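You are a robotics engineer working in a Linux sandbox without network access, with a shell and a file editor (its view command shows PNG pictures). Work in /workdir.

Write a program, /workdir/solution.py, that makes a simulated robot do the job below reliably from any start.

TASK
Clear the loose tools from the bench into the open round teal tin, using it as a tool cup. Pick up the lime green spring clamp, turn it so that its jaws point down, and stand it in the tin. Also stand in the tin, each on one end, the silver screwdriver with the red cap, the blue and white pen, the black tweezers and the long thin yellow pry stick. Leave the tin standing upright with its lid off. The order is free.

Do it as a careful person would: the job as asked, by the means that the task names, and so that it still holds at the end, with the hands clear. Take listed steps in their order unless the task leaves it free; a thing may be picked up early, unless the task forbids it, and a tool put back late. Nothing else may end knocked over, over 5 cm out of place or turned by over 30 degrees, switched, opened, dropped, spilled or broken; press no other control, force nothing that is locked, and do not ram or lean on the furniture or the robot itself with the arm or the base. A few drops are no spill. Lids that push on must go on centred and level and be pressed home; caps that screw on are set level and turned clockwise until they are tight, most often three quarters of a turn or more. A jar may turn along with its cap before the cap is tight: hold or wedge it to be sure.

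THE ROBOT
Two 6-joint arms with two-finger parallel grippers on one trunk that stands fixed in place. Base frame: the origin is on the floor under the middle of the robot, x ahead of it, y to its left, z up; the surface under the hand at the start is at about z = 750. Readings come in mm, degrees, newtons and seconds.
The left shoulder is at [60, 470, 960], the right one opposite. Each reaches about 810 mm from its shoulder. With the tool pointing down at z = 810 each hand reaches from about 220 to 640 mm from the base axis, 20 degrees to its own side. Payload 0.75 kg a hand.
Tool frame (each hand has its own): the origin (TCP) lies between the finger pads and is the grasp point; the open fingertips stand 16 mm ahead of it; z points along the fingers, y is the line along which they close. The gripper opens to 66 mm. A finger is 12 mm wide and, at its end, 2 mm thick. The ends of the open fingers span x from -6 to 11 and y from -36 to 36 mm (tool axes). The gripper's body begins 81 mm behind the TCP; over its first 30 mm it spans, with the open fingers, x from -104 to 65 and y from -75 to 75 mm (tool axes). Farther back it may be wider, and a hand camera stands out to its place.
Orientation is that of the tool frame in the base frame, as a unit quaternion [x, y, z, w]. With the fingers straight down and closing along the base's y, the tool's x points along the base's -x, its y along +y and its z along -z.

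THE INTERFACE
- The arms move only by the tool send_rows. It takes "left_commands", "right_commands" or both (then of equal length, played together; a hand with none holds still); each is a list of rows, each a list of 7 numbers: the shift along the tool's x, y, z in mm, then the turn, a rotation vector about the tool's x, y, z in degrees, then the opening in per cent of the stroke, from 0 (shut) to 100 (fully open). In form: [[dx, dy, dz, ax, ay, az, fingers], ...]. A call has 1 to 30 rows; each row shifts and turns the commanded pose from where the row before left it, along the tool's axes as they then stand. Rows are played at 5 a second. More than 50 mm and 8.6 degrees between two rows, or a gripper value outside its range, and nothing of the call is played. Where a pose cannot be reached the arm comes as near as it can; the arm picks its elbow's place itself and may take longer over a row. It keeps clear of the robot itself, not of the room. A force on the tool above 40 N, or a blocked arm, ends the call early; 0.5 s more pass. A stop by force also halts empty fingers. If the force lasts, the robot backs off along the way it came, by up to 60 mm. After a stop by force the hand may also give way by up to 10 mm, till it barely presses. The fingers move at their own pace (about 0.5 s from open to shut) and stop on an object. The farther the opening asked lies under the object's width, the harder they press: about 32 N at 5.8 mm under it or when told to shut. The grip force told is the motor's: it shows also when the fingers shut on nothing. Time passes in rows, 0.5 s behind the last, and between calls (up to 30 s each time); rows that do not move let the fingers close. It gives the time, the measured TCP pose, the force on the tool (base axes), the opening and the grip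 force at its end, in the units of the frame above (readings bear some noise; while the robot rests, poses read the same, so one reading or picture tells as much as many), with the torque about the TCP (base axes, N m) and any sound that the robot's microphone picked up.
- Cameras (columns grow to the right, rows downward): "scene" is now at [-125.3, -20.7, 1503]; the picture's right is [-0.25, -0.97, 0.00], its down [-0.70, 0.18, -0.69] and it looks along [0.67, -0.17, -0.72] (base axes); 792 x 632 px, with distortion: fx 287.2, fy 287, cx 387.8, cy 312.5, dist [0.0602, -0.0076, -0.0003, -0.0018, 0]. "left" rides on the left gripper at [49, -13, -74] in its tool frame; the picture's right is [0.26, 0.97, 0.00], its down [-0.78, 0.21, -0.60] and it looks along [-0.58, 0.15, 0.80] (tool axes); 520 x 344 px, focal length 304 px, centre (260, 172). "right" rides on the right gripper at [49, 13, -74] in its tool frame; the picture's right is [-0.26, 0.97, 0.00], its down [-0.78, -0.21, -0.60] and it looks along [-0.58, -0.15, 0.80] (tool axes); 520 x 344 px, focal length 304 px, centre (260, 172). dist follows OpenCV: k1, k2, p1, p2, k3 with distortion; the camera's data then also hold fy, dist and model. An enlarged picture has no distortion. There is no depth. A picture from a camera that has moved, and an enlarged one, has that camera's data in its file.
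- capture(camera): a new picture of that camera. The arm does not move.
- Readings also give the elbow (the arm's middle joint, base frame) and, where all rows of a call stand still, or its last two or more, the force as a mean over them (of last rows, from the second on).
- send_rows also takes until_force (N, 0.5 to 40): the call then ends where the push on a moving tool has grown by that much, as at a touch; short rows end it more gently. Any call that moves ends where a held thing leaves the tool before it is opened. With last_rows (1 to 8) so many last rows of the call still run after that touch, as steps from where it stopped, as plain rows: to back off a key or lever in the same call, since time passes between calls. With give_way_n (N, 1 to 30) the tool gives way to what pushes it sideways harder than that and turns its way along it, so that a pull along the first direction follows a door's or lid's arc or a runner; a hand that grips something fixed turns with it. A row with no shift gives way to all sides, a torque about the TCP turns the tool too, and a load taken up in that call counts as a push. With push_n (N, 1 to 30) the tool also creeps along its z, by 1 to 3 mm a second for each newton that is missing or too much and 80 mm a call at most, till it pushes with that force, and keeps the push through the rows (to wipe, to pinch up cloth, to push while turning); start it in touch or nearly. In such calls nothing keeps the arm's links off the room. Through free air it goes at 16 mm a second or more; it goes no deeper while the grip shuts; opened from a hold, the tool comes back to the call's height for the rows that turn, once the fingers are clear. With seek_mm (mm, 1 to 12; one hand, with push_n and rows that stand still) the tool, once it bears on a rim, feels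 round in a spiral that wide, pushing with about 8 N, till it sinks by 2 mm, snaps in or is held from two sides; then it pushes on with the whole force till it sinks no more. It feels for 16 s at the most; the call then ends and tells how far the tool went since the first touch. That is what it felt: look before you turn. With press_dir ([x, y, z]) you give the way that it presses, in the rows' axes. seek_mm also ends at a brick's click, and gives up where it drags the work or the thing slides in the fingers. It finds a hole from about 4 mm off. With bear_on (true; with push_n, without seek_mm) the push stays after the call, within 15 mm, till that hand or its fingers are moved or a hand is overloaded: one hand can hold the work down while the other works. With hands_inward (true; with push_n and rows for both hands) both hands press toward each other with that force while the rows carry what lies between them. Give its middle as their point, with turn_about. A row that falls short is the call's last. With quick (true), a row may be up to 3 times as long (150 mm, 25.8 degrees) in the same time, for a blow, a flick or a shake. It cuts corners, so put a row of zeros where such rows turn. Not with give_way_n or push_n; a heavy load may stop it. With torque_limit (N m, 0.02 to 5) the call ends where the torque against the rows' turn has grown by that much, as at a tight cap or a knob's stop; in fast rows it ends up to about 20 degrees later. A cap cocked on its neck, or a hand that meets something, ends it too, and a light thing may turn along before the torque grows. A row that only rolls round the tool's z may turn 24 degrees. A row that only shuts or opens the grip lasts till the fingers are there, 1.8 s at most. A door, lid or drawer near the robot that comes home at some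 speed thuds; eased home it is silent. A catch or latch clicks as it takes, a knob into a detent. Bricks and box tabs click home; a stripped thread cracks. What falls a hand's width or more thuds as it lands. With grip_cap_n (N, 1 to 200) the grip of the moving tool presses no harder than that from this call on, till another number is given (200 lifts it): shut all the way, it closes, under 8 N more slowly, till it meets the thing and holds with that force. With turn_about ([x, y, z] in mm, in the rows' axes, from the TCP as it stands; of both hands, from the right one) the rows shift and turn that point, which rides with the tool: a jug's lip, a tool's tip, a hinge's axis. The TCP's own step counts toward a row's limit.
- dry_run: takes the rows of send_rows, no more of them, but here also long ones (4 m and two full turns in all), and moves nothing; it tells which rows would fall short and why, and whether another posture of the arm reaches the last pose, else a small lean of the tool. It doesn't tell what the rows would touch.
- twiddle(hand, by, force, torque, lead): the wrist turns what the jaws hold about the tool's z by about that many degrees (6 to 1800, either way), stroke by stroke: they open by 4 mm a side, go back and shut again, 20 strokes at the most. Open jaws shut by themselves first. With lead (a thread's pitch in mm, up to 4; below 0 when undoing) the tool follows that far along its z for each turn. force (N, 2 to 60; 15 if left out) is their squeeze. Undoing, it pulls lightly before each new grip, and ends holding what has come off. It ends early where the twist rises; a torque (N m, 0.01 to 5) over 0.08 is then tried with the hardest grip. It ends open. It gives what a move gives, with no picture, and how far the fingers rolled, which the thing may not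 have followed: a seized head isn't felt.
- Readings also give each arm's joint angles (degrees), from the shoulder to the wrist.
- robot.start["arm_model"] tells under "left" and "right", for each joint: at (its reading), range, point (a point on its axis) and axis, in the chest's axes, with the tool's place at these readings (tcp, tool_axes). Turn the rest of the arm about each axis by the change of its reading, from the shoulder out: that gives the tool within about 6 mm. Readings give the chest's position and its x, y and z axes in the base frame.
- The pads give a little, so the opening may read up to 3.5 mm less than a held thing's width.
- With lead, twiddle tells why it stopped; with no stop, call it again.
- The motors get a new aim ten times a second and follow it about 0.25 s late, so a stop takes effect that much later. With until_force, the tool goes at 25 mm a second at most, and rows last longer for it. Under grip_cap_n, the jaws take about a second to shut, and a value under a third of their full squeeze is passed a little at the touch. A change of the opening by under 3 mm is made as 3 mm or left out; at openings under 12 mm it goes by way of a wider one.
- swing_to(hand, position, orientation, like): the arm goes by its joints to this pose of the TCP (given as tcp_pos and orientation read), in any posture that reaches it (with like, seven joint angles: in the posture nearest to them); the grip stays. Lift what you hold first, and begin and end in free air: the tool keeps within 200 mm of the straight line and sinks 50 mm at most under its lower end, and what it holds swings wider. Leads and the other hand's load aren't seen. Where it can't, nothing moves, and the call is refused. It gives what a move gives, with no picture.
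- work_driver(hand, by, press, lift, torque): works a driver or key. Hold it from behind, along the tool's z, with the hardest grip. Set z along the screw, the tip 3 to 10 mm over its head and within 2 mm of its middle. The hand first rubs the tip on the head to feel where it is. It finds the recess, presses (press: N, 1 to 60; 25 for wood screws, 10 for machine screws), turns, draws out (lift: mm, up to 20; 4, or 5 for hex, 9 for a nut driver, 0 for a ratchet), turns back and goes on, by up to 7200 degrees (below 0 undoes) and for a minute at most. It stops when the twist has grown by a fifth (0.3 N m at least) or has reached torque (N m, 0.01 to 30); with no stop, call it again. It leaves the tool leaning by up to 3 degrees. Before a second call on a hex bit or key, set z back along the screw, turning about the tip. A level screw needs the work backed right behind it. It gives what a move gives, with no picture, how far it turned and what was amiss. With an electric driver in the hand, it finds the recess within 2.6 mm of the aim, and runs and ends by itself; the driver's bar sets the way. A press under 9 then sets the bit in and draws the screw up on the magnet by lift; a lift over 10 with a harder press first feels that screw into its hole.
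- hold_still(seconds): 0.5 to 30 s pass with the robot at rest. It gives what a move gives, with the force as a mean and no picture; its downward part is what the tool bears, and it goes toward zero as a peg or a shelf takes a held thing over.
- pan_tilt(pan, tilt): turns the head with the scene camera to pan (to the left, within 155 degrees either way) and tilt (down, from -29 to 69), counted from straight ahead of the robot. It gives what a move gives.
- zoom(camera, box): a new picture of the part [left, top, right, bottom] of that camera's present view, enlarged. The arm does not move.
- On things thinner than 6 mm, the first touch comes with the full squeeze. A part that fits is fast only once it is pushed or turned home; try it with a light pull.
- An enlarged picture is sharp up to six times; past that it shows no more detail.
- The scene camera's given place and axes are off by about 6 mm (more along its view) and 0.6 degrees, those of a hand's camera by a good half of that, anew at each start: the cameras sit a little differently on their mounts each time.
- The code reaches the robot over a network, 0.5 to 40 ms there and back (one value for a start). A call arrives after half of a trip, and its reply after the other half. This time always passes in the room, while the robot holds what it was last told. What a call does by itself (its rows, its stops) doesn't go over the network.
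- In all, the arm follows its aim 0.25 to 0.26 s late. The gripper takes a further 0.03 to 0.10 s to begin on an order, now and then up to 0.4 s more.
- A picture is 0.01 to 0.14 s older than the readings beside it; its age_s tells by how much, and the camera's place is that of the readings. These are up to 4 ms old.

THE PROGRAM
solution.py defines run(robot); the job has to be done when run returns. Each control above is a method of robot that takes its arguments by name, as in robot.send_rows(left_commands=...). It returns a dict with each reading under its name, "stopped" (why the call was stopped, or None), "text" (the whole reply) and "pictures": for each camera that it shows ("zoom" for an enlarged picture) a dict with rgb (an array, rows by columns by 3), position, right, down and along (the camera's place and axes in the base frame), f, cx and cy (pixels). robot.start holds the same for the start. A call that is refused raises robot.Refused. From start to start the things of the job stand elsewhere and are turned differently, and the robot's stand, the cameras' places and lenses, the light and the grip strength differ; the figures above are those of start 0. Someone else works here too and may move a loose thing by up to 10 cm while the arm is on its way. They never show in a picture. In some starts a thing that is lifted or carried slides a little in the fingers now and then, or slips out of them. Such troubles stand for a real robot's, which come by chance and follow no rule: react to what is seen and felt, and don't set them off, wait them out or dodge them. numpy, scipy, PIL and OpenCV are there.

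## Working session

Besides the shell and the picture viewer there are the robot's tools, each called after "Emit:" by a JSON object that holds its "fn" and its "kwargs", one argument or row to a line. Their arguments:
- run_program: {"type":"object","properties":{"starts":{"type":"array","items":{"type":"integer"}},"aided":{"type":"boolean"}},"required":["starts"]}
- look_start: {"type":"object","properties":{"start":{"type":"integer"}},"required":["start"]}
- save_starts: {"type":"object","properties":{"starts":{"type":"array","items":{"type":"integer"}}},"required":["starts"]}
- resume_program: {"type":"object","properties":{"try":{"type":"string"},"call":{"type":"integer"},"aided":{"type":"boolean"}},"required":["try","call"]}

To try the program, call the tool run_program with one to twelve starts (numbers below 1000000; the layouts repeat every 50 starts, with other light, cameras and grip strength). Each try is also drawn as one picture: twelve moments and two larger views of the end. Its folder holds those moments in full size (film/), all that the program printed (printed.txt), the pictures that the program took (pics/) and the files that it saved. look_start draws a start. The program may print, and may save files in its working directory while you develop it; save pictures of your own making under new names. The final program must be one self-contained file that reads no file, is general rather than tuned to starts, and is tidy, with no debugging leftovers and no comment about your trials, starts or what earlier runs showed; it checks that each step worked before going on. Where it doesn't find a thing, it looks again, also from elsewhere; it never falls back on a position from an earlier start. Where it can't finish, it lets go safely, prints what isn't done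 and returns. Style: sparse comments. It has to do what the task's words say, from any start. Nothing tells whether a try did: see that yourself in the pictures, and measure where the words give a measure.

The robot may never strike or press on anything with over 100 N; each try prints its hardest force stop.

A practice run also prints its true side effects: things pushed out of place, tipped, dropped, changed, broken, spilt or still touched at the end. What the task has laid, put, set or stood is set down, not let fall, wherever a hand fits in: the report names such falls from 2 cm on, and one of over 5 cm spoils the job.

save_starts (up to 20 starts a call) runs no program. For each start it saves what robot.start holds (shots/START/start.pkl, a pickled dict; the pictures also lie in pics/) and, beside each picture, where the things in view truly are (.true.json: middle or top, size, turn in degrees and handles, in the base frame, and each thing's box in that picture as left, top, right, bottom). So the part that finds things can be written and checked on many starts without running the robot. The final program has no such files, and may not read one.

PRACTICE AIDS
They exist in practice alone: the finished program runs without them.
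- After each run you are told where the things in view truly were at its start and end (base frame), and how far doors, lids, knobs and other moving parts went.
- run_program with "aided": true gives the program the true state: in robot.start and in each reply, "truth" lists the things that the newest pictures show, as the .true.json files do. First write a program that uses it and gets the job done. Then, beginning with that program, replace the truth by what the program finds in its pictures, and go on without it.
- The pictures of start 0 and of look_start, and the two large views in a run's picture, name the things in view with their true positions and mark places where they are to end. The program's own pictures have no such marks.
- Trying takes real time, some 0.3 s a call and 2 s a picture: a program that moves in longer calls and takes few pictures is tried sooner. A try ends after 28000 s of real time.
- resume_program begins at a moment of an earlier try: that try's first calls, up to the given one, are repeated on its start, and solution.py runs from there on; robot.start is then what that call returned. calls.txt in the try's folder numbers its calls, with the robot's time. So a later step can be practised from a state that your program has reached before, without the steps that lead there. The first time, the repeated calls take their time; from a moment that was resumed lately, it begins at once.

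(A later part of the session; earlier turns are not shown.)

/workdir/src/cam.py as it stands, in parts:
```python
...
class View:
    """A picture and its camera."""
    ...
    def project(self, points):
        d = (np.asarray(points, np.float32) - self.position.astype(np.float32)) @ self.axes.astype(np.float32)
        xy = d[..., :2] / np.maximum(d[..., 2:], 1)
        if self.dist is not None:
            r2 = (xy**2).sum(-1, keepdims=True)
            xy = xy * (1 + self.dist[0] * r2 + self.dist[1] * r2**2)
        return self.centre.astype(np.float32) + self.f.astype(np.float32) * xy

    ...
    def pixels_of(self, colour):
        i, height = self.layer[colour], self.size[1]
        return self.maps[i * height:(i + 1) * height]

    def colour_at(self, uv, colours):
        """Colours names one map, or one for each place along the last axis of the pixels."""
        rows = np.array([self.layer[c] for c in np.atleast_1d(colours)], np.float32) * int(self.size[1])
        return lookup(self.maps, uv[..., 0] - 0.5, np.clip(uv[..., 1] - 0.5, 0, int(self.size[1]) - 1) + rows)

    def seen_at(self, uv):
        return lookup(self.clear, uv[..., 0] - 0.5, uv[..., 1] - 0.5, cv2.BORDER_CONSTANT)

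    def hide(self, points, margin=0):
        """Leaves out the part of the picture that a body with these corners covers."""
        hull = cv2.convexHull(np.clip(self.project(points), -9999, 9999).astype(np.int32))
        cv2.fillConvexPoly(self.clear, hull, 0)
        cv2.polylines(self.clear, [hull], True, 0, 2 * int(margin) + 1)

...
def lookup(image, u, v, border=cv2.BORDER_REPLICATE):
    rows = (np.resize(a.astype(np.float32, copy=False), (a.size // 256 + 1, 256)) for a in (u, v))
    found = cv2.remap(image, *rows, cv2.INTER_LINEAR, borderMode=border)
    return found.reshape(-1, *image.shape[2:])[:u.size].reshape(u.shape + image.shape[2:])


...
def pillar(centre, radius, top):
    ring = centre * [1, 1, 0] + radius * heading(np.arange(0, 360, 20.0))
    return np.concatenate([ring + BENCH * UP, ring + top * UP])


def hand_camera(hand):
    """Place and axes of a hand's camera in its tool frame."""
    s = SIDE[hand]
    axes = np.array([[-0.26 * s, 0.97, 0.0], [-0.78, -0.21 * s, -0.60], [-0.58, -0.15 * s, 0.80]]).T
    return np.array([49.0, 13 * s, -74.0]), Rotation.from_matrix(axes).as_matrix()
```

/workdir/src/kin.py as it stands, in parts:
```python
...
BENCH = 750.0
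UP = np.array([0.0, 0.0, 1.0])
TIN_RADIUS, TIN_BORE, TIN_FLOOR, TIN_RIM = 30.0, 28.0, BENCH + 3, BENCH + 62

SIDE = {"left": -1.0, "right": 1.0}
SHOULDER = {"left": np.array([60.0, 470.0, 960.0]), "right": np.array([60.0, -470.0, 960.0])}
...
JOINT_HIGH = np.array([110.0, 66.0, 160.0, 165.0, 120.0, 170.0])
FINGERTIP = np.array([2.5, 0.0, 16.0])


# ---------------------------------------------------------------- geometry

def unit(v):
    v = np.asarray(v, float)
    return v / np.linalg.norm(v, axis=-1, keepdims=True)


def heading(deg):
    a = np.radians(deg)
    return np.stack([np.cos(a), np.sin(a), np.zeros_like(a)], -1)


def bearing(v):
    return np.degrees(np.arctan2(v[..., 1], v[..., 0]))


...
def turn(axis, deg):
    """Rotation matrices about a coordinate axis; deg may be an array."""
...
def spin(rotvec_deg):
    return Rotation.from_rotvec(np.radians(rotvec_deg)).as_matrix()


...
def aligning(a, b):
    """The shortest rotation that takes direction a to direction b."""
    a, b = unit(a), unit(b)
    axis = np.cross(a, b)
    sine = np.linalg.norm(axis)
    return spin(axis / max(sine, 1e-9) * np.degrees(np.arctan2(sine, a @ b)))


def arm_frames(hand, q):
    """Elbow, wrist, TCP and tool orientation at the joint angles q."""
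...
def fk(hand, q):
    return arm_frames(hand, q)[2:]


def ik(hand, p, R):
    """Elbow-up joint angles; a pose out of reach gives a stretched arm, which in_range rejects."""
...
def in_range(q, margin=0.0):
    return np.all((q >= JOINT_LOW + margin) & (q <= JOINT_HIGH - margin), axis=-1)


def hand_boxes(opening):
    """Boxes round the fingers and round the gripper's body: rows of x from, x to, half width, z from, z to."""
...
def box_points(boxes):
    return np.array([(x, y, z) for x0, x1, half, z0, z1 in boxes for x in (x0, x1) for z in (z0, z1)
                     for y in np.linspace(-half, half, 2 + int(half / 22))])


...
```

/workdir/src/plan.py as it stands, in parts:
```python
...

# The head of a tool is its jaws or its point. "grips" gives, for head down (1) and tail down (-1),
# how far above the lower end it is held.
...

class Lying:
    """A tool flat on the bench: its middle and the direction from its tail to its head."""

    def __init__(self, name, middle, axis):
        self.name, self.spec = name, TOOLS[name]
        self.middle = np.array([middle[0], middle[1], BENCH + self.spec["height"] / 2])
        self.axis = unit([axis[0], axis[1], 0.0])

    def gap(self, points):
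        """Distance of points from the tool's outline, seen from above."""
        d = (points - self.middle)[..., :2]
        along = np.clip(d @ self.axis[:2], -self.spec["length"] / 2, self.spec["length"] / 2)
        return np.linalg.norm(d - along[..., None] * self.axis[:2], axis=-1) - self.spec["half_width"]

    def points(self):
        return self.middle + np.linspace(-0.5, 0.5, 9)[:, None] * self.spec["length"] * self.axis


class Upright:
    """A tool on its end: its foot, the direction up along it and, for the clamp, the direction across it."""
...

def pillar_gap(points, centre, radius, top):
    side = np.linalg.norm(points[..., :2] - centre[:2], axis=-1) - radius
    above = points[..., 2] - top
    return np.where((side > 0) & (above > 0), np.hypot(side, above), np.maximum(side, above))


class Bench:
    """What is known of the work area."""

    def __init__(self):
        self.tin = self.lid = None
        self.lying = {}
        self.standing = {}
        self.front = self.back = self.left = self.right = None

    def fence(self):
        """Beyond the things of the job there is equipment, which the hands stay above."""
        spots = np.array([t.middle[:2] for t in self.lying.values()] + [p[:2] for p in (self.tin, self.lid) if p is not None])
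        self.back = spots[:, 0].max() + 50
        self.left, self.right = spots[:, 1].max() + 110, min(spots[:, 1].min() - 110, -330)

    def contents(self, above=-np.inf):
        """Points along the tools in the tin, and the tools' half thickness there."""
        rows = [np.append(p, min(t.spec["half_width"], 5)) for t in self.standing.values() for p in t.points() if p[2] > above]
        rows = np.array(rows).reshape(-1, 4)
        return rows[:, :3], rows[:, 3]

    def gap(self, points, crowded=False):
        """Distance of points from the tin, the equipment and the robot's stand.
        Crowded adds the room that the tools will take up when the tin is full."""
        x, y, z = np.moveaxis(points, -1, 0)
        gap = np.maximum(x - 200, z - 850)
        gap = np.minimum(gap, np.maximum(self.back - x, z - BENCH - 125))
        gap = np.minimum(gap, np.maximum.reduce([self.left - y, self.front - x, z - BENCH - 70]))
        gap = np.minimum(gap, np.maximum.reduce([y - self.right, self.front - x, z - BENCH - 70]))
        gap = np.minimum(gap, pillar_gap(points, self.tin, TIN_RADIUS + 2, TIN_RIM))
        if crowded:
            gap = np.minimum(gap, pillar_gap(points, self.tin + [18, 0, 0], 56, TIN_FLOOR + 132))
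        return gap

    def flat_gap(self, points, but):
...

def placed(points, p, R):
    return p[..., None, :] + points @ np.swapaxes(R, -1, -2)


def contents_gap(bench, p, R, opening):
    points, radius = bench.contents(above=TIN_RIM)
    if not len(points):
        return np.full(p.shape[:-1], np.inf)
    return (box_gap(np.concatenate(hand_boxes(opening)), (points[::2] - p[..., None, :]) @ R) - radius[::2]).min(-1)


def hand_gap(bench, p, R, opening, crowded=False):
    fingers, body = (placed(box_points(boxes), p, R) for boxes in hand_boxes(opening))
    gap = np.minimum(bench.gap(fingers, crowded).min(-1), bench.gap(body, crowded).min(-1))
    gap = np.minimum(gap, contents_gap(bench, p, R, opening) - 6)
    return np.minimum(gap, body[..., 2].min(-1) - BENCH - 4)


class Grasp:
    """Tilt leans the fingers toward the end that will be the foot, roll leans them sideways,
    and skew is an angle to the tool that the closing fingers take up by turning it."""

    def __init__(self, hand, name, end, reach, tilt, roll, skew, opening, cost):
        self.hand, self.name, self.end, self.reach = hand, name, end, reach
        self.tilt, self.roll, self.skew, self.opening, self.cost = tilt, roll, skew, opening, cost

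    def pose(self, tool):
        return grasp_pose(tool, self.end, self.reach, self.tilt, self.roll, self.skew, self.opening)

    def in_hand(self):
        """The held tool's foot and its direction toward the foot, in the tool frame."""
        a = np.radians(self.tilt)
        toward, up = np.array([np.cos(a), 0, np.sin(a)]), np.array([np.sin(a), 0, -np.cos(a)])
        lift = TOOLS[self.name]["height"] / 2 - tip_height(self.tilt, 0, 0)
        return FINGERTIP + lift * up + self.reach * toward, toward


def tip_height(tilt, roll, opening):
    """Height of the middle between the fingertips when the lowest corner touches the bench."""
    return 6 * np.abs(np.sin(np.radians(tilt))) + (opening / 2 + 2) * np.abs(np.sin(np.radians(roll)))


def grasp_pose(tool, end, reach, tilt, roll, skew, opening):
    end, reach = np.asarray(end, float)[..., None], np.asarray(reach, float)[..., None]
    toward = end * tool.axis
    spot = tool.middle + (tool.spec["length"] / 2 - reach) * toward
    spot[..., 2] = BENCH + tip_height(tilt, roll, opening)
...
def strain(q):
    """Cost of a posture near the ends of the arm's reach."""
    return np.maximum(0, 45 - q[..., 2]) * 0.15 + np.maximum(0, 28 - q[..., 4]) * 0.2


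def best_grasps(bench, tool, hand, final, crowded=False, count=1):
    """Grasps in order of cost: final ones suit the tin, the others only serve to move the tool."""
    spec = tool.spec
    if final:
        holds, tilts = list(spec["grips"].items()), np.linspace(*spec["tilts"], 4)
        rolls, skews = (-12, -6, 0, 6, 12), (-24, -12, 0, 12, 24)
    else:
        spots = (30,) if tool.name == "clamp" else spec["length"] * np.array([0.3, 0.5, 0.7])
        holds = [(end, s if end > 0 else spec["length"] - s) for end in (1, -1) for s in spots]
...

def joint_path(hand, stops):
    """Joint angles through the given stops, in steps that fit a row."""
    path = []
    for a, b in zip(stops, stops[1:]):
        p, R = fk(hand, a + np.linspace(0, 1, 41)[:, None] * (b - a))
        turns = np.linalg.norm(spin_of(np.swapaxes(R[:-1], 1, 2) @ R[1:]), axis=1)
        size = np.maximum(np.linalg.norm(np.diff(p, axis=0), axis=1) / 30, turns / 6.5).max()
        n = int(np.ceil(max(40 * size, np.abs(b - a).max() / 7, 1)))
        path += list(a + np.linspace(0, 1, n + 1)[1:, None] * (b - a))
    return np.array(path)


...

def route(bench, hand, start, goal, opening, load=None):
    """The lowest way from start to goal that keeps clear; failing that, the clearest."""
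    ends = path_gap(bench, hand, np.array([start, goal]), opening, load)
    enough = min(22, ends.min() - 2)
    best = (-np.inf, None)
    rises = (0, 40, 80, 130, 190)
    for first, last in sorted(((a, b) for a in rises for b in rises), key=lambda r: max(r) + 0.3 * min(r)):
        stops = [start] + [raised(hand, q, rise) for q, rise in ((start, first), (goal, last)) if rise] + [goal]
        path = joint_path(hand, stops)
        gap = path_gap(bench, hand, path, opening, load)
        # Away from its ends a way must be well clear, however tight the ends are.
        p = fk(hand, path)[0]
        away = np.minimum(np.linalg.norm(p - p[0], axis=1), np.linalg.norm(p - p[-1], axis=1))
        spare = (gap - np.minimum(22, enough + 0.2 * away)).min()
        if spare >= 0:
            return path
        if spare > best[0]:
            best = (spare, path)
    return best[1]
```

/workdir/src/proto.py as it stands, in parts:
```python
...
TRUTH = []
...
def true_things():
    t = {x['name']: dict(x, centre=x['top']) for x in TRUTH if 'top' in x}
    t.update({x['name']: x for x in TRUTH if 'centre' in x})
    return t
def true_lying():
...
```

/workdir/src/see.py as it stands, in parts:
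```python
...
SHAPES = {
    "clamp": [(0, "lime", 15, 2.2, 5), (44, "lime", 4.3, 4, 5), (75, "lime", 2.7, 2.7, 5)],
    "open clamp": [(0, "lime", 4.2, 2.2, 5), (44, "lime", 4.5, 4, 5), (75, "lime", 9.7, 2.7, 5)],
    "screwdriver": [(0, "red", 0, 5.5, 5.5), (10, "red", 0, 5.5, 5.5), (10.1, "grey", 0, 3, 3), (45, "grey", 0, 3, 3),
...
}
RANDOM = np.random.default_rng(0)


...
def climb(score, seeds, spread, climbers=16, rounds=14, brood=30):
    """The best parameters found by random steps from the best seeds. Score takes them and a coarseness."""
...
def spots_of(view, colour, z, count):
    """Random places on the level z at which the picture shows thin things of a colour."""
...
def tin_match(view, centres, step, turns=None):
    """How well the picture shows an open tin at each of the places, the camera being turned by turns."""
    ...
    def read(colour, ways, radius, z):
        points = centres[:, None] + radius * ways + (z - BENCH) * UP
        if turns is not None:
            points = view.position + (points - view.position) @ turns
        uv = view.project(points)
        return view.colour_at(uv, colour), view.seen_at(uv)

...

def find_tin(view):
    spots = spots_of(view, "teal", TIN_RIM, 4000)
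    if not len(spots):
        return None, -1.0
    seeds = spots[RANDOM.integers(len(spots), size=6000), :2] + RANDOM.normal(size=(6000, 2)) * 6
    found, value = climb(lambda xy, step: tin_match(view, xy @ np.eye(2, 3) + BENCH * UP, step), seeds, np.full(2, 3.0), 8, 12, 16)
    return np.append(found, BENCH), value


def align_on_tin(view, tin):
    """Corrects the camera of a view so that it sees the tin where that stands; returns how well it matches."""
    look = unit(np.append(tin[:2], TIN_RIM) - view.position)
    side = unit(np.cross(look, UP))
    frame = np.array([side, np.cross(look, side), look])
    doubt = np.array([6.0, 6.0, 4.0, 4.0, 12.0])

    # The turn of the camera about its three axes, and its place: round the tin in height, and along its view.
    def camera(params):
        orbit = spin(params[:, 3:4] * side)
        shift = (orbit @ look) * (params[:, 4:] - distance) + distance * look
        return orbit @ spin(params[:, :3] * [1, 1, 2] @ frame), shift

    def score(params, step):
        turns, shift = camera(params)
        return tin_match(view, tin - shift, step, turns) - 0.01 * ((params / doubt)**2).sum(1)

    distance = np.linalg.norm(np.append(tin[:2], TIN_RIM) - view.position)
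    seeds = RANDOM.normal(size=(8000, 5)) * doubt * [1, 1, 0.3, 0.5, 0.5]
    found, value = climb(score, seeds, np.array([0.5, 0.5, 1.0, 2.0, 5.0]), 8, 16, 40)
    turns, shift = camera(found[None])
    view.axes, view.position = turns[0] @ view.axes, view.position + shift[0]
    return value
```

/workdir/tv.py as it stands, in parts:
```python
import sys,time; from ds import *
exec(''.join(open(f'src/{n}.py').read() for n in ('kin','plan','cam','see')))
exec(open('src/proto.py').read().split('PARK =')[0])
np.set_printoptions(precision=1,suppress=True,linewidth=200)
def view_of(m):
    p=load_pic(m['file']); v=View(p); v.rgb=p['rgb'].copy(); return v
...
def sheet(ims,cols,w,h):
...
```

View /workdir/v/a.png

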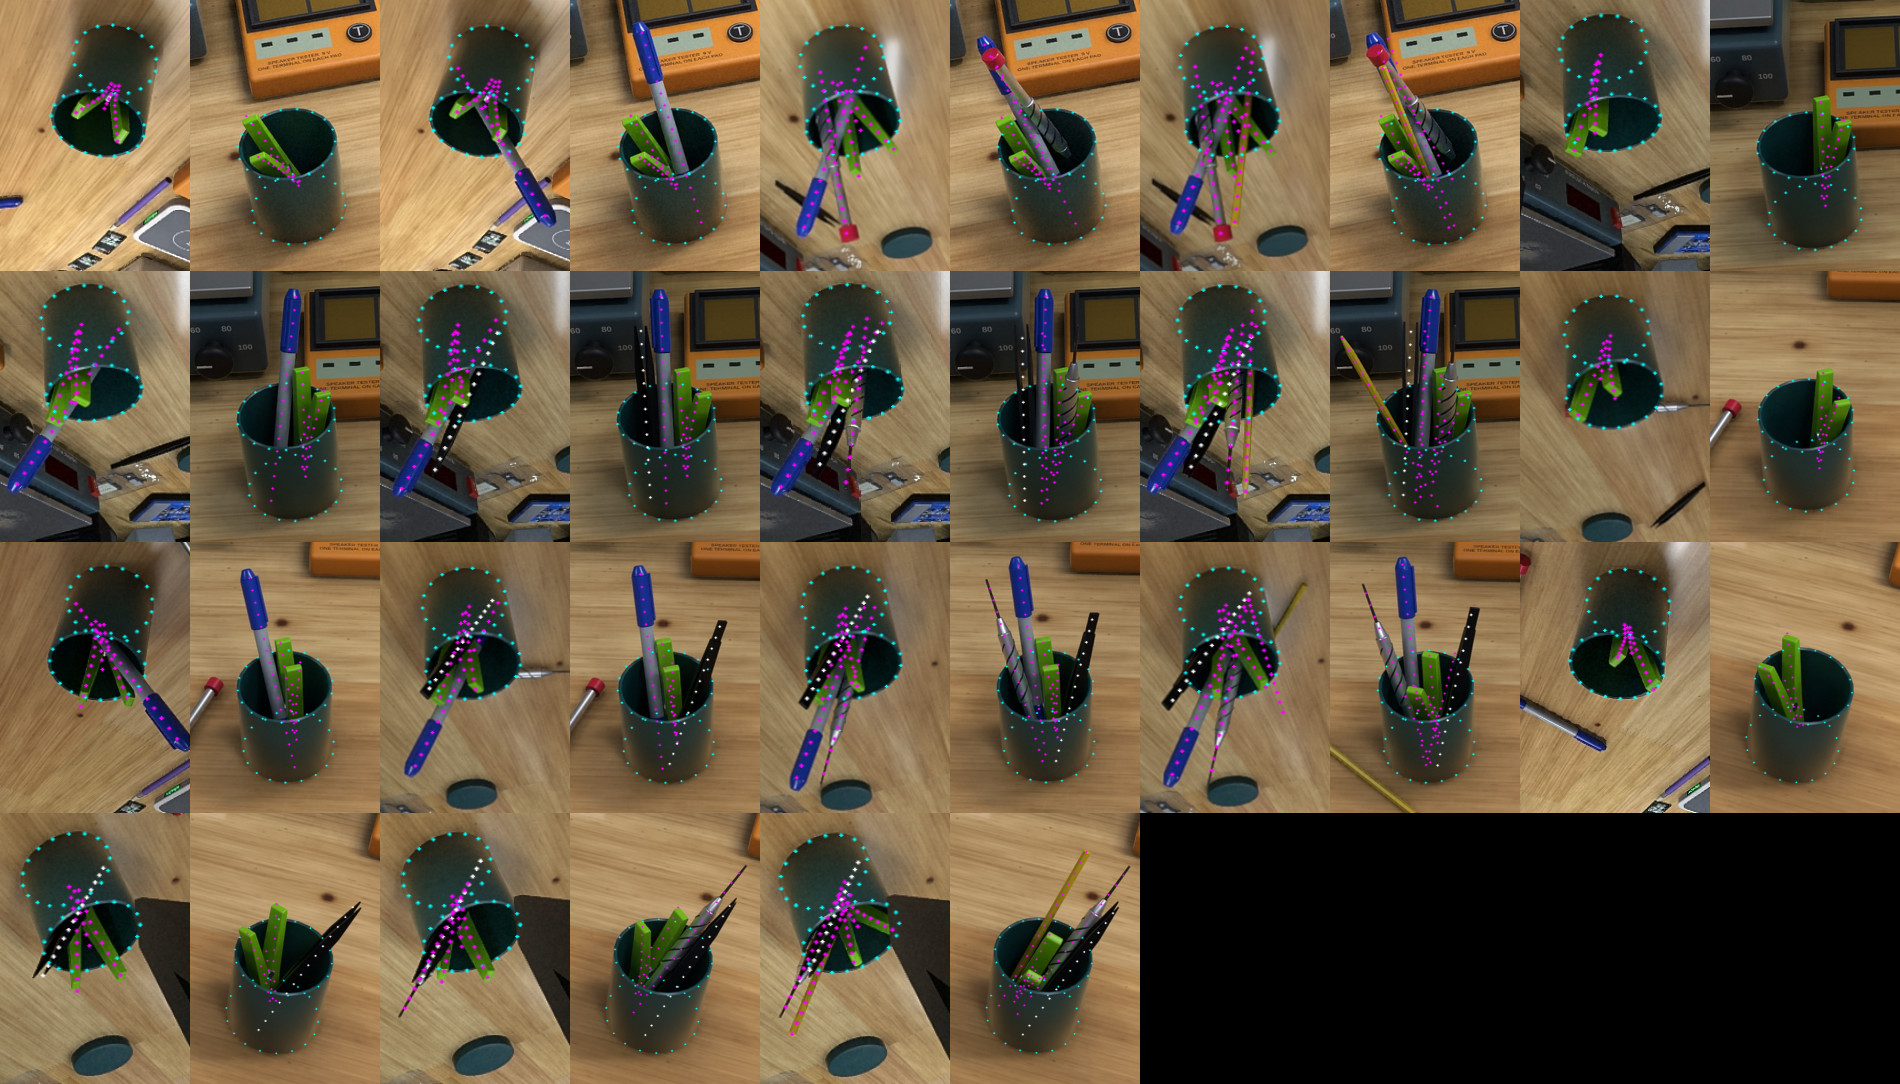

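```bash
cd /workdir; cp src/plan.py src/plan_old.py; python - <<'E'
s=open('/workdir/src/plan.py').read()
a=s.index('# The head of a tool'); b=s.index('class Lying:')
s=s[:a]+'''# The head of a tool is its jaws or its point. "grips" gives, for head down (1) and tail down (-1), how far
# above the lower end it is held. They go in by length and are held high, so that the hand stays above the rest.
TOOLS = {
    "clamp": dict(length=77, half_width=17, height=10, opening=52, grips={1: 66}, tilts=(17, 33)),
    "tweezers": dict(length=112, half_width=5, height=8, opening=30, grips={1: 92, -1: 86}, tilts=(12, 33)),
    "stick": dict(length=124, half_width=3, height=5, opening=26, grips={1: 107, -1: 104}, tilts=(12, 33)),
    "screwdriver": dict(length=128, half_width=5, height=9, opening=30, grips={1: 107}, tilts=(12, 33)),
    "pen": dict(length=136, half_width=5, height=10, opening=32, grips={1: 116, -1: 114}, tilts=(12, 33)),
}
CLAMP_ARM = ((0, 31, 77), (2.5, 4.5, 15))
AZIMUTHS = (45, 52, 60, 68, 76)
CHART_CORNER, CHART_CELL, CHART_SIZE = np.array([190.0, -600.0, BENCH]), 6.0, (112, 216, 36)
EQUIPMENT_HEIGHT = 126


'''+s[b:]
a=s.index('def pillar_gap'); b=s.index('def placed(')
s=s[:a]+'''def pillar_gap(points, centre, radius, top):
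    side = np.linalg.norm(points[..., :2] - centre[:2], axis=-1) - radius
    above = points[..., 2] - top
    return np.where((side > 0) & (above > 0), np.hypot(side, above), np.maximum(side, above))


def chart_value(chart, points):
    cells = np.clip(np.rint((points - CHART_CORNER) / CHART_CELL).astype(int), 0, np.array(CHART_SIZE) - 1)
    return chart[tuple(np.moveaxis(cells, -1, 0)[:chart.ndim])]


class Bench:
    """What is known of the work area. Room is a chart of the distance from the edge of the free top,
    and headroom one of the distance from the equipment."""

    def __init__(self):
        self.tin = self.lid = self.room = self.headroom = None
        self.lying, self.standing = {}, {}

    def contents(self, above=-np.inf):
        """Points along the tools in the tin, and the tools' half thickness there."""
        rows = [np.append(p, min(t.spec["half_width"], 5)) for t in self.standing.values() for p in t.points() if p[2] > above]
        rows = np.array(rows).reshape(-1, 4)
        return rows[:, :3], rows[:, 3]

    def top(self):
        return self.contents()[0][:, 2].max(initial=TIN_RIM)

    def gap(self, points, crowded=False):
        """Distance of points from the robot's stand, the equipment and the tin.
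        Crowded adds the room that the tools will take up when the tin is full."""
        x, z = points[..., 0], points[..., 2]
        gap = np.minimum(np.maximum(x - 200, z - 850), chart_value(self.headroom, points))
        gap = np.minimum(gap, pillar_gap(points, self.tin, TIN_RADIUS + 2, TIN_RIM))
        if crowded:
            fan = np.interp(z, (TIN_RIM, TIN_RIM + 45), (TIN_RADIUS, 56))
            gap = np.minimum(gap, pillar_gap(points, self.tin, fan, TIN_FLOOR + 125))
        return gap

    def flat_gap(self, points, but):
        """Distance, seen from above, from the lid and from the lying tools but one."""
        gaps = [t.gap(points) for name, t in self.lying.items() if name != but]
        if self.lid is not None:
            gaps.append(np.linalg.norm(points[..., :2] - self.lid[:2], axis=-1) - LID_RADIUS)
        return np.min(gaps, axis=0) if gaps else np.full(points.shape[:-1], np.inf)


'''+s[b:]
a=s.index('class Grasp:'); b=s.index('def tip_height')
s=s[:a]+'''class Grasp:
    """Tilt leans the fingers toward the end that will be the foot, roll leans them sideways,
    and skew is an angle to the tool that the closing fingers take up by turning it.
    Foot and toward are the held tool's foot and its direction toward the foot, in the tool frame."""

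    def __init__(self, hand, name, end, reach, tilt, roll=0, skew=0, opening=0, cost=0):
        self.hand, self.name, self.end, self.reach = hand, name, end, reach
        self.tilt, self.roll, self.skew, self.opening, self.cost = tilt, roll, skew, opening, cost
        self.toward, up = turn("y", -tilt) @ [1, 0, 0], turn("y", -tilt) @ [0, 0, -1]
        lift = TOOLS[name]["height"] / 2 - tip_height(tilt, 0, 0)
        self.foot = FINGERTIP + lift * up + reach * self.toward

    def pose(self, tool):
        return grasp_pose(tool, self.end, self.reach, self.tilt, self.roll, self.skew, self.opening)

    def load(self):
        return self.foot - np.linspace(0, 1, 7)[:, None] * TOOLS[self.name]["length"] * self.toward

    def hanging(self, p, R):
        return Upright(self.name, self.end, p + R @ self.foot, -R @ self.toward, R[:, 1])

    def upright(self, azimuth, lean):
        """Orientation that points the held tool down, its top leaning by the level vector lean."""
        level = aligning(self.toward, [1, 0, 0])
        return spin(np.cross(UP, lean)) @ turn("z", SIDE[self.hand] * azimuth) @ turn("y", 90) @ level


'''+s[b:]
a=s.index('def best_grasps'); b=s.index('def joint_path')
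s=s[:a]+'''def best_grasps(bench, tool, hand, final, count, crowded=False, misses=0, spare=8):
    """Grasps in order of cost: final ones suit the tin, the others only serve to move the tool.
    After misses, awkward grasps cost more and the choice varies."""
    spec = tool.spec
    if final:
        holds, tilts = list(spec["grips"].items()), np.linspace(*spec["tilts"], 4)
        rolls, skews = (-12, -6, 0, 6, 12), (-24, -12, 0, 12, 24)
    else:
        spots = (32,) if tool.name == "clamp" else spec["length"] * np.array([0.3, 0.5, 0.7])
        holds = [(end, s if end > 0 else spec["length"] - s) for end in (1, -1) for s in spots]
        tilts, rolls, skews = (-44, -36, -24, -12, 0, 12, 24, 33), (-18, -12, -6, 0, 6, 12, 18), (-42, -28, -14, 0, 14, 28, 42)
    grid = np.array([(e, r, t, a, s) for e, r in holds for t in tilts for a in rolls for s in skews], float)
    end, reach, tilt, roll, skew = grid.T
    base = spec["opening"] - (12 if tool.name == "clamp" and not final else 0)
    openings = np.minimum(base + 0.5 * np.abs(skew), 64)
    p, R = grasp_pose(tool, end, reach, tilt, roll, skew, openings)
    q, above = ik(hand, p, R), ik(hand, p + 50 * UP, R)
    ok = np.flatnonzero(in_range(q, 3) & in_range(above, 2))
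    cost = (1 + misses) * (0.014 * roll**2 + 0.003 * skew**2) + misses * RANDOM.random(len(grid)) + strain(q)
    cost += 0.03 * np.abs(tilt - tilts[1]) + 0.4 * (end < 0) if final else 0.03 * np.abs(tilt) + 0.02 * np.abs(reach - spec["length"] / 2)
    found = []
    for i in ok[np.argsort(cost[ok])]:
        if len(found) >= count and cost[i] > found[count - 1].cost:
            break
        gap = hand_gap(bench, p[i] + np.outer([0, 25, 50], UP), R[i], openings[i], crowded).min()
        tips = placed(box_points(hand_boxes(openings[i])[0]), p[i], R[i])
        room = bench.flat_gap(tips[tips[:, 2] < BENCH + 14], tool.name).min()
        if gap > spare and room > spare - 5:
            total = cost[i] + 0.2 * max(0, 24 - gap) + 0.3 * max(0, 12 - room)
            found.append(Grasp(hand, tool.name, *grid[i], openings[i], total))
            found.sort(key=lambda g: g.cost)
    return found[:count]


def azimuth_costs(bench, grasp):
    """For each side from which the hand may come at the tin, how hard that is for the arm."""
    spots = bench.tin + np.array([[-15, 0, 3], [12, 0, 3], [-10, 0, 150], [25, 0, 150]])
    costs = []
    for azimuth in AZIMUTHS:
        R = grasp.upright(azimuth, np.array([12.0, 0, 0]))
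        q = ik(grasp.hand, spots - R @ grasp.foot, R)
        costs.append(strain(q).max() + 0.04 * abs(azimuth - 64) if in_range(q, 4).all() else np.inf)
    return np.array(costs)


def way_in(bench, grasp, blocked):
    """A way into the tin for the held tool: its foot's place on the floor, the hand's orientation and the way up.
    The clamp leans flat on the far wall; the others pass clear of it and lean away from the robot."""
    floor = np.append(bench.tin[:2], TIN_FLOOR)
    costs = azimuth_costs(bench, grasp)
    azimuths = [AZIMUTHS[i] for i in np.argsort(costs)[:3] if costs[i] <= costs.min() + 1.5]
    if grasp.name == "clamp":
        away = heading(SIDE[grasp.hand] * azimuths[0])
        return floor + (3 - 2 * len(blocked)) * away, grasp.upright(azimuths[0], 12 * away), UP

    radius = min(TOOLS[grasp.name]["half_width"], 4)
    leans = np.array([size * heading(way) for size in (5, 10, 15, 20) for way in range(-75, 76, 15)])
    steps = np.arange(-20, 21, 2.5)
    feet = np.array([(x, y, 0) for x in steps for y in steps if np.hypot(x, y) < TIN_BORE - radius - 3])
    foot, lean = np.repeat(feet, len(leans), 0), np.tile(leans, (len(feet), 1))
    rise = spin(np.cross(UP, lean)) @ UP
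    mouth = (foot + rise * (TIN_RIM - TIN_FLOOR) / rise[:, 2:])[:, :2]
    wall = TIN_BORE - radius - np.maximum(np.linalg.norm(foot, axis=1) - 2, np.linalg.norm(mouth, axis=1))
    cost = 1.2 * np.maximum(0, 7 - wall) + 5 * np.maximum(0, 4 - wall)
    cost += 0.06 * np.linalg.norm(foot - [-4, 0, 0], axis=1) + 0.012 * np.abs(bearing(lean)) + 0.1 * np.maximum(0, 10 - np.linalg.norm(lean, axis=1))
    points, thickness = bench.contents()
    if len(points):
        apart = np.linalg.norm(np.cross(points - (floor + foot)[:, None], rise[:, None]), axis=-1) - thickness - radius
        cost += np.maximum(0, 7 - (apart + np.maximum(0, TIN_FLOOR + 10 - points[:, 2])).min(1))
    for spot in blocked:
        cost += 0.6 * np.maximum(0, 10 - np.linalg.norm(np.cross(spot - floor - foot, rise), axis=-1))

    best = np.argsort(cost)[:400]
    options = []
    for azimuth in azimuths:
        R = grasp.upright(azimuth, lean[best])
        p = floor + foot[best] - R @ grasp.foot
        gap = np.min([contents_gap(bench, p + lift * rise[best], R, 12) for lift in (3, 15, 30)], 0)
        q = ik(grasp.hand, p, R)
        total = cost[best] + 0.4 * np.maximum(0, 8 - gap) + 0.04 * abs(azimuth - 64)
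        total += np.where(in_range(q) & in_range(ik(grasp.hand, p + 150 * rise[best], R)), strain(q), 100)
        i = total.argmin()
        options.append((total[i], floor + foot[best[i]], R[i], rise[best[i]]))
    return min(options, key=lambda option: option[0])[1:]


def best_final(bench, tool, **options):
    grasps = [grasp for hand in SIDE for grasp in best_grasps(bench, tool, hand, True, 3, **options)]
    for grasp in grasps:
        grasp.cost += azimuth_costs(bench, grasp).min()
    return min((g for g in grasps if np.isfinite(g.cost)), key=lambda g: g.cost, default=None)


def best_relay(bench, tool, crowded=False, **options):
    """The cost, a grasp, and a free place to lay the tool from which it can be taken to the tin."""
    spec = tool.spec
    grid = np.stack(np.meshgrid(np.arange(280, 640, 20.0), np.arange(-320, 420, 25.0), np.arange(0, 360, 15.0)), -1).reshape(-1, 3)
    middles, axes = np.c_[grid[:, :2], np.full(len(grid), tool.middle[2])], heading(grid[:, 2])
    points = middles[:, None] + np.linspace(-0.5, 0.5, 7)[:, None] * spec["length"] * axes[:, None]
    room = np.minimum(bench.flat_gap(points, tool.name), pillar_gap(points, bench.tin, TIN_RADIUS + 15, TIN_RIM))
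    room = np.minimum(room, chart_value(bench.room, points)).min(-1) - spec["half_width"]
    free = room > 14
    spots = Lying(tool.name, tool.middle, tool.axis)
    spots.middle, spots.axis = middles[free], axes[free]
    layout = 0.08 * np.maximum(0, 40 - room[free]) + 0.003 * np.linalg.norm(spots.middle - tool.middle, axis=1)

    def cost_of(grasp, crowded):
        p, R = grasp_pose(spots, grasp.end, grasp.reach, grasp.tilt, 0, 0, spec["opening"])
        q = ik(grasp.hand, p, R)
        cost = np.where(in_range(q, 7) & in_range(ik(grasp.hand, p + 50 * UP, R), 5), strain(q - [0, 0, 8, 0, 0, 0]), np.inf)
        ok = np.isfinite(cost)
        gap = np.minimum(*(hand_gap(bench, p[ok] + lift * UP, R[ok], spec["opening"], crowded) for lift in (0, 45)))
        cost[ok] += np.where(gap > 16, 0.15 * np.maximum(0, 36 - gap), np.inf)
        return cost

    # Where the tin is out of reach from every place, a place nearer to it is a step forward.
    onward = 15 + 0.05 * np.linalg.norm(spots.middle - (bench.tin - [110, 0, 0]), axis=1)
    for hand in SIDE:
        for end, reach in spec["grips"].items():
            grasp = Grasp(hand, tool.name, end, reach, spec["tilts"][0] + 4)
            at_tin = azimuth_costs(bench, grasp).min()
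            if np.isfinite(at_tin):
                onward = np.minimum(onward, at_tin + 0.4 * (end < 0) + cost_of(grasp, crowded))
    best = (np.inf, None, None)
    for grasp in [grasp for hand in SIDE for grasp in best_grasps(bench, tool, hand, False, 6, **options)]:
        total = grasp.cost + layout + onward + cost_of(grasp, False)
        if len(total) and total.min() < best[0]:
            i = total.argmin()
            best = (total[i], grasp, Lying(tool.name, spots.middle[i], spots.axis[i]))
    return best


def arm_balls(hand, q):
    """Centres and radii of balls that cover the forearm and the hand."""
    elbow, wrist, p, R = arm_frames(hand, q)
    forearm = elbow[..., None, :] + np.linspace(0, 1, 7)[:, None] * (wrist - elbow)[..., None, :]
    parts = np.array([[0, 0, 0, 38], [0, 0, -45, 55], [0, 0, -96, 78], [-75, 0, -115, 42], [0, 0, -150, 50]], float)
    return np.concatenate([forearm, placed(parts[:, :3], p, R)], -2), np.concatenate([np.full(7, 45.0), parts[:, 3]])


def path_gap(bench, hand, path, opening, load, other):
    """How clear each posture is; other gives the balls of the other arm."""
    p, R = fk(hand, path)
    centres, radii = arm_balls(hand, path)
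    tips = placed(box_points(hand_boxes(opening)[0][:1]), p, R)
    gap = np.minimum(hand_gap(bench, p, R, opening), bench.gap(centres[:, 2:7]).min(-1) - 35)
    gap = np.minimum(gap, tips[..., 2].min(-1) - BENCH - 8)
    gap = np.minimum(gap, (np.linalg.norm(centres[:, :, None] - other[0], axis=-1) - radii[:, None] - other[1]).min((1, 2)))
    if load is not None:
        held = placed(load, p, R)
        gap = np.minimum(gap, np.minimum(bench.gap(held), held[..., 2] - BENCH - 12).min(-1))
        points, _ = bench.contents(above=TIN_RIM)
        if len(points):
            gap = np.minimum(gap, np.linalg.norm(held[:, :, None] - points, axis=-1).min((1, 2)) - 12)
    return gap


'''+s[b:]
s=s.replace('def route(bench, hand, start, goal, opening, load=None):','def route(bench, hand, start, goal, opening, load, other):')
s=s.replace('np.array([start, goal]), opening, load)','np.array([start, goal]), opening, load, other)').replace('gap = path_gap(bench, hand, path, opening, load)\n','gap = path_gap(bench, hand, path, opening, load, other)\n')
s=s.replace('enough = min(22, ends.min() - 2)','enough = min(30, ends.min() - 2)').replace('np.minimum(22, enough + 0.2 * away)','np.minimum(30, enough + 0.2 * away)')
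s+='''

def watch_posture(bench, hand, target):
    """A posture in which the free hand's camera sees the target from the side, between its open fingers."""
    offset = np.array([49.0, 13 * SIDE[hand], -74.0])
    sight = unit(FINGERTIP + [-6, 0, 0] - offset)
    best = (np.inf, None)
    for azimuth in (35, 45, 55, 65, 75, 85):
        for dip in (22, 30, 38):
            for distance in (260, 290, 330, 380):
                look = turn("z", SIDE[hand] * azimuth) @ turn("y", dip) @ [1, 0, 0]
                R = turn("z", SIDE[hand] * azimuth) @ turn("y", 90 + dip + 30)
                R = aligning(R @ sight, look) @ R
                p = target - distance * look - R @ offset
                q = ik(hand, p, R)
                cost = strain(q) + 0.05 * abs(azimuth - 80) + 0.02 * distance + 0.08 * abs(dip - 38)
                if cost < best[0] and in_range(q, 3) and hand_gap(bench, p, R, 66, True) > 25:
                    best = (cost, q)
    return best[1]
'''
open('/workdir/src/plan.py','w').write(s)

s=open('/workdir/src/kin.py').read()
s=s.replace('''BENCH + 3, BENCH + 62
''','''BENCH + 3, BENCH + 62
LID_RADIUS, LID_TOP = 32.5, BENCH + 11
''').replace('''FINGERTIP = np.array([2.5, 0.0, 16.0])
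''','''FINGERTIP = np.array([2.5, 0.0, 16.0])
PARK = np.array([-4.0, -28.0, 128.0, 0.0, 70.0, 0.0])
RANDOM = np.random.default_rng(0)
''')
open('/workdir/src/kin.py','w').write(s)

s=open('/workdir/src/cam.py').read()
s=s[:s.index('def hand_camera')].rstrip()+'\n'
open('/workdir/src/cam.py','w').write(s)

s=open('/workdir/src/see.py').read()
s=s.replace('RANDOM = np.random.default_rng(0)\n','')
s=s.replace('(44, "lime", 4.3, 4, 5), (75,','(46, "lime", 4.3, 4, 5), (77,').replace('(44, "lime", 4.5, 4, 5), (75,','(46, "lime", 4.5, 4, 5), (77,')
a=s.index('def find_tin(view)'); b=s.index('def align_on_tin')
s=s[:a]+'''def tin_near(views, seeds):
    """The tin's place, sought from the seeds, and how well it matches."""
    def score(xy, step):
        return np.mean([tin_match(view, xy @ np.eye(2, 3) + BENCH * UP, step) for view in views], 0)

    if not len(seeds):
        return None, -1.0
    seeds = seeds[RANDOM.integers(len(seeds), size=5000), :2] + RANDOM.normal(size=(5000, 2)) * 6
    found, value = climb(score, seeds, np.full(2, 3.0), 8, 12, 16)
    return np.append(found, BENCH), value


def find_lid(view):
    """The lid's place and how well it matches: a teal disc with wood around it."""
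    ring = heading(np.arange(0, 360, 15.0))

    def score(xy, step):
        def share(colour, radius):
            uv = view.project((xy @ np.eye(2, 3) + LID_TOP * UP)[:, None] + radius * ring)
            return (view.colour_at(uv, colour) * view.seen_at(uv)).mean(1)

        return (share("teal", 15) + share("teal", LID_RADIUS - 2) - share("teal", LID_RADIUS + 3) + share("wood", 46)) / 3

    spots = spots_of(view, "teal", LID_TOP, 4000)
    if not len(spots):
        return None, -1.0
    found, value = climb(score, spots[:, :2], np.full(2, 3.0), 8, 10, 16)
    return np.append(found, BENCH), value


def draw_charts(bench, view):
    """Whatever is not wood, nor a thing of the job, may be equipment as tall as the picture allows."""
    view.hide(pillar(bench.tin, TIN_RADIUS + 3, TIN_RIM), 2)
    if bench.lid is not None:
        view.hide(pillar(bench.lid, LID_RADIUS + 3, LID_TOP), 2)
    for tool in bench.lying.values():
        view.hide(np.concatenate([pillar(end, tool.spec["half_width"], BENCH + 10) for end in tool.points()[::8]]), 1)
    bare = np.maximum(view.pixels_of("wood"), 1 - view.clear)
    bare = cv2.morphologyEx(bare, cv2.MORPH_CLOSE, np.ones((2, 2)))
    cells = CHART_CORNER + CHART_CELL * np.stack(np.indices(CHART_SIZE), -1)
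    uv = view.project(cells) - 0.5
    wood = lookup(bare, uv[..., 0], uv[..., 1], cv2.BORDER_CONSTANT) > 0.5
    patches, _ = ndimage.label(ndimage.binary_opening(wood[..., 0], iterations=2))
    top = patches == np.bincount(patches[patches > 0]).argmax()
    behind_edge = np.cumsum(top, 0) > 3
    solid = np.logical_and.accumulate(~wood, 2) & behind_edge[..., None] & (cells[..., 2] <= BENCH + EQUIPMENT_HEIGHT)
    bench.room = CHART_CELL * ndimage.distance_transform_edt(wood[..., 0] & behind_edge)
    bench.headroom = CHART_CELL * ndimage.distance_transform_edt(~solid) - CHART_CELL / 2


'''+s[b:]
open('/workdir/src/see.py','w').write(s)
E
sed -i "s/^exec(open('src\/proto.py').*$/exec(open('src\/proto.py').read().split('PARK =')[0])/" tv.py
cat > t5.py <<'E'
from tv import *
import pickle
def truth_bench(s):
    st=pickle.load(open(f'shots/{s}/start.pkl','rb'))
    TRUTH[:]=sum([json.load(open(f'shots/{s}/pics/000_{c}.true.json')) for c in ('left','right','scene')],[])
    b=Bench(); T=true_things(); b.lying=true_lying()
    if 'stick' in b.lying: b.lying['stick'].axis*=-1
    b.tin=np.append(T['teal tin']['centre'][:2],BENCH); b.lid=np.append(T['teal tin lid']['centre'][:2],BENCH) if 'teal tin lid' in T else None
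    return b,st
if __name__=='__main__':
  print(arm_frames('left',PARK)[:3])
  ims=[]
  for s in range(12):
    b,st=truth_bench(s); v=View(st['pictures']['scene']); t0=time.time(); draw_charts(b,v); dt=time.time()-t0
    h=(b.headroom<0).sum(2)*6
    im=np.dstack([h*2,np.clip(b.room*3,0,255),np.zeros_like(h)]).astype(np.uint8)
    for t in b.lying.values():
        for p in t.points(): c=((p-CHART_CORNER)/6).astype(int); im[c[0],c[1]]=255
    ims.append(cv2.resize(im[::-1,::-1],None,fx=2,fy=2,interpolation=cv2.INTER_NEAREST))
  print(dt); sheet(ims,4,432,224)
E
python t5.py
```

```text
(array([ -27.6,  463.9, 1253.1]), array([ 267.1,  484.5, 1201. ]), array([ 301.7,  486.9, 1004. ]))Traceback (most recent call last):
  File "/workdir/t5.py", line 14, in <module>
    b,st=truth_bench(s); v=View(st['pictures']['scene']); t0=time.time(); draw_charts(b,v); dt=time.time()-t0
         ~~~~~~~~~~~^^^
  File "/workdir/t5.py", line 5, in truth_bench
    TRUTH[:]=sum([json.load(open(f'shots/{s}/pics/000_{c}.true.json')) for c in ('left','right','scene')],[])
             ~~~^^^^^^^^^^^^^^^^^^^^^^^^^^^^^^^^^^^^^^^^^^^^^^^^^^^^^^^^^^^^^^^^^^^^^^^^^^^^^^^^^^^^^^^^^^^^^
TypeError: can only concatenate list (not "dict") to list
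```

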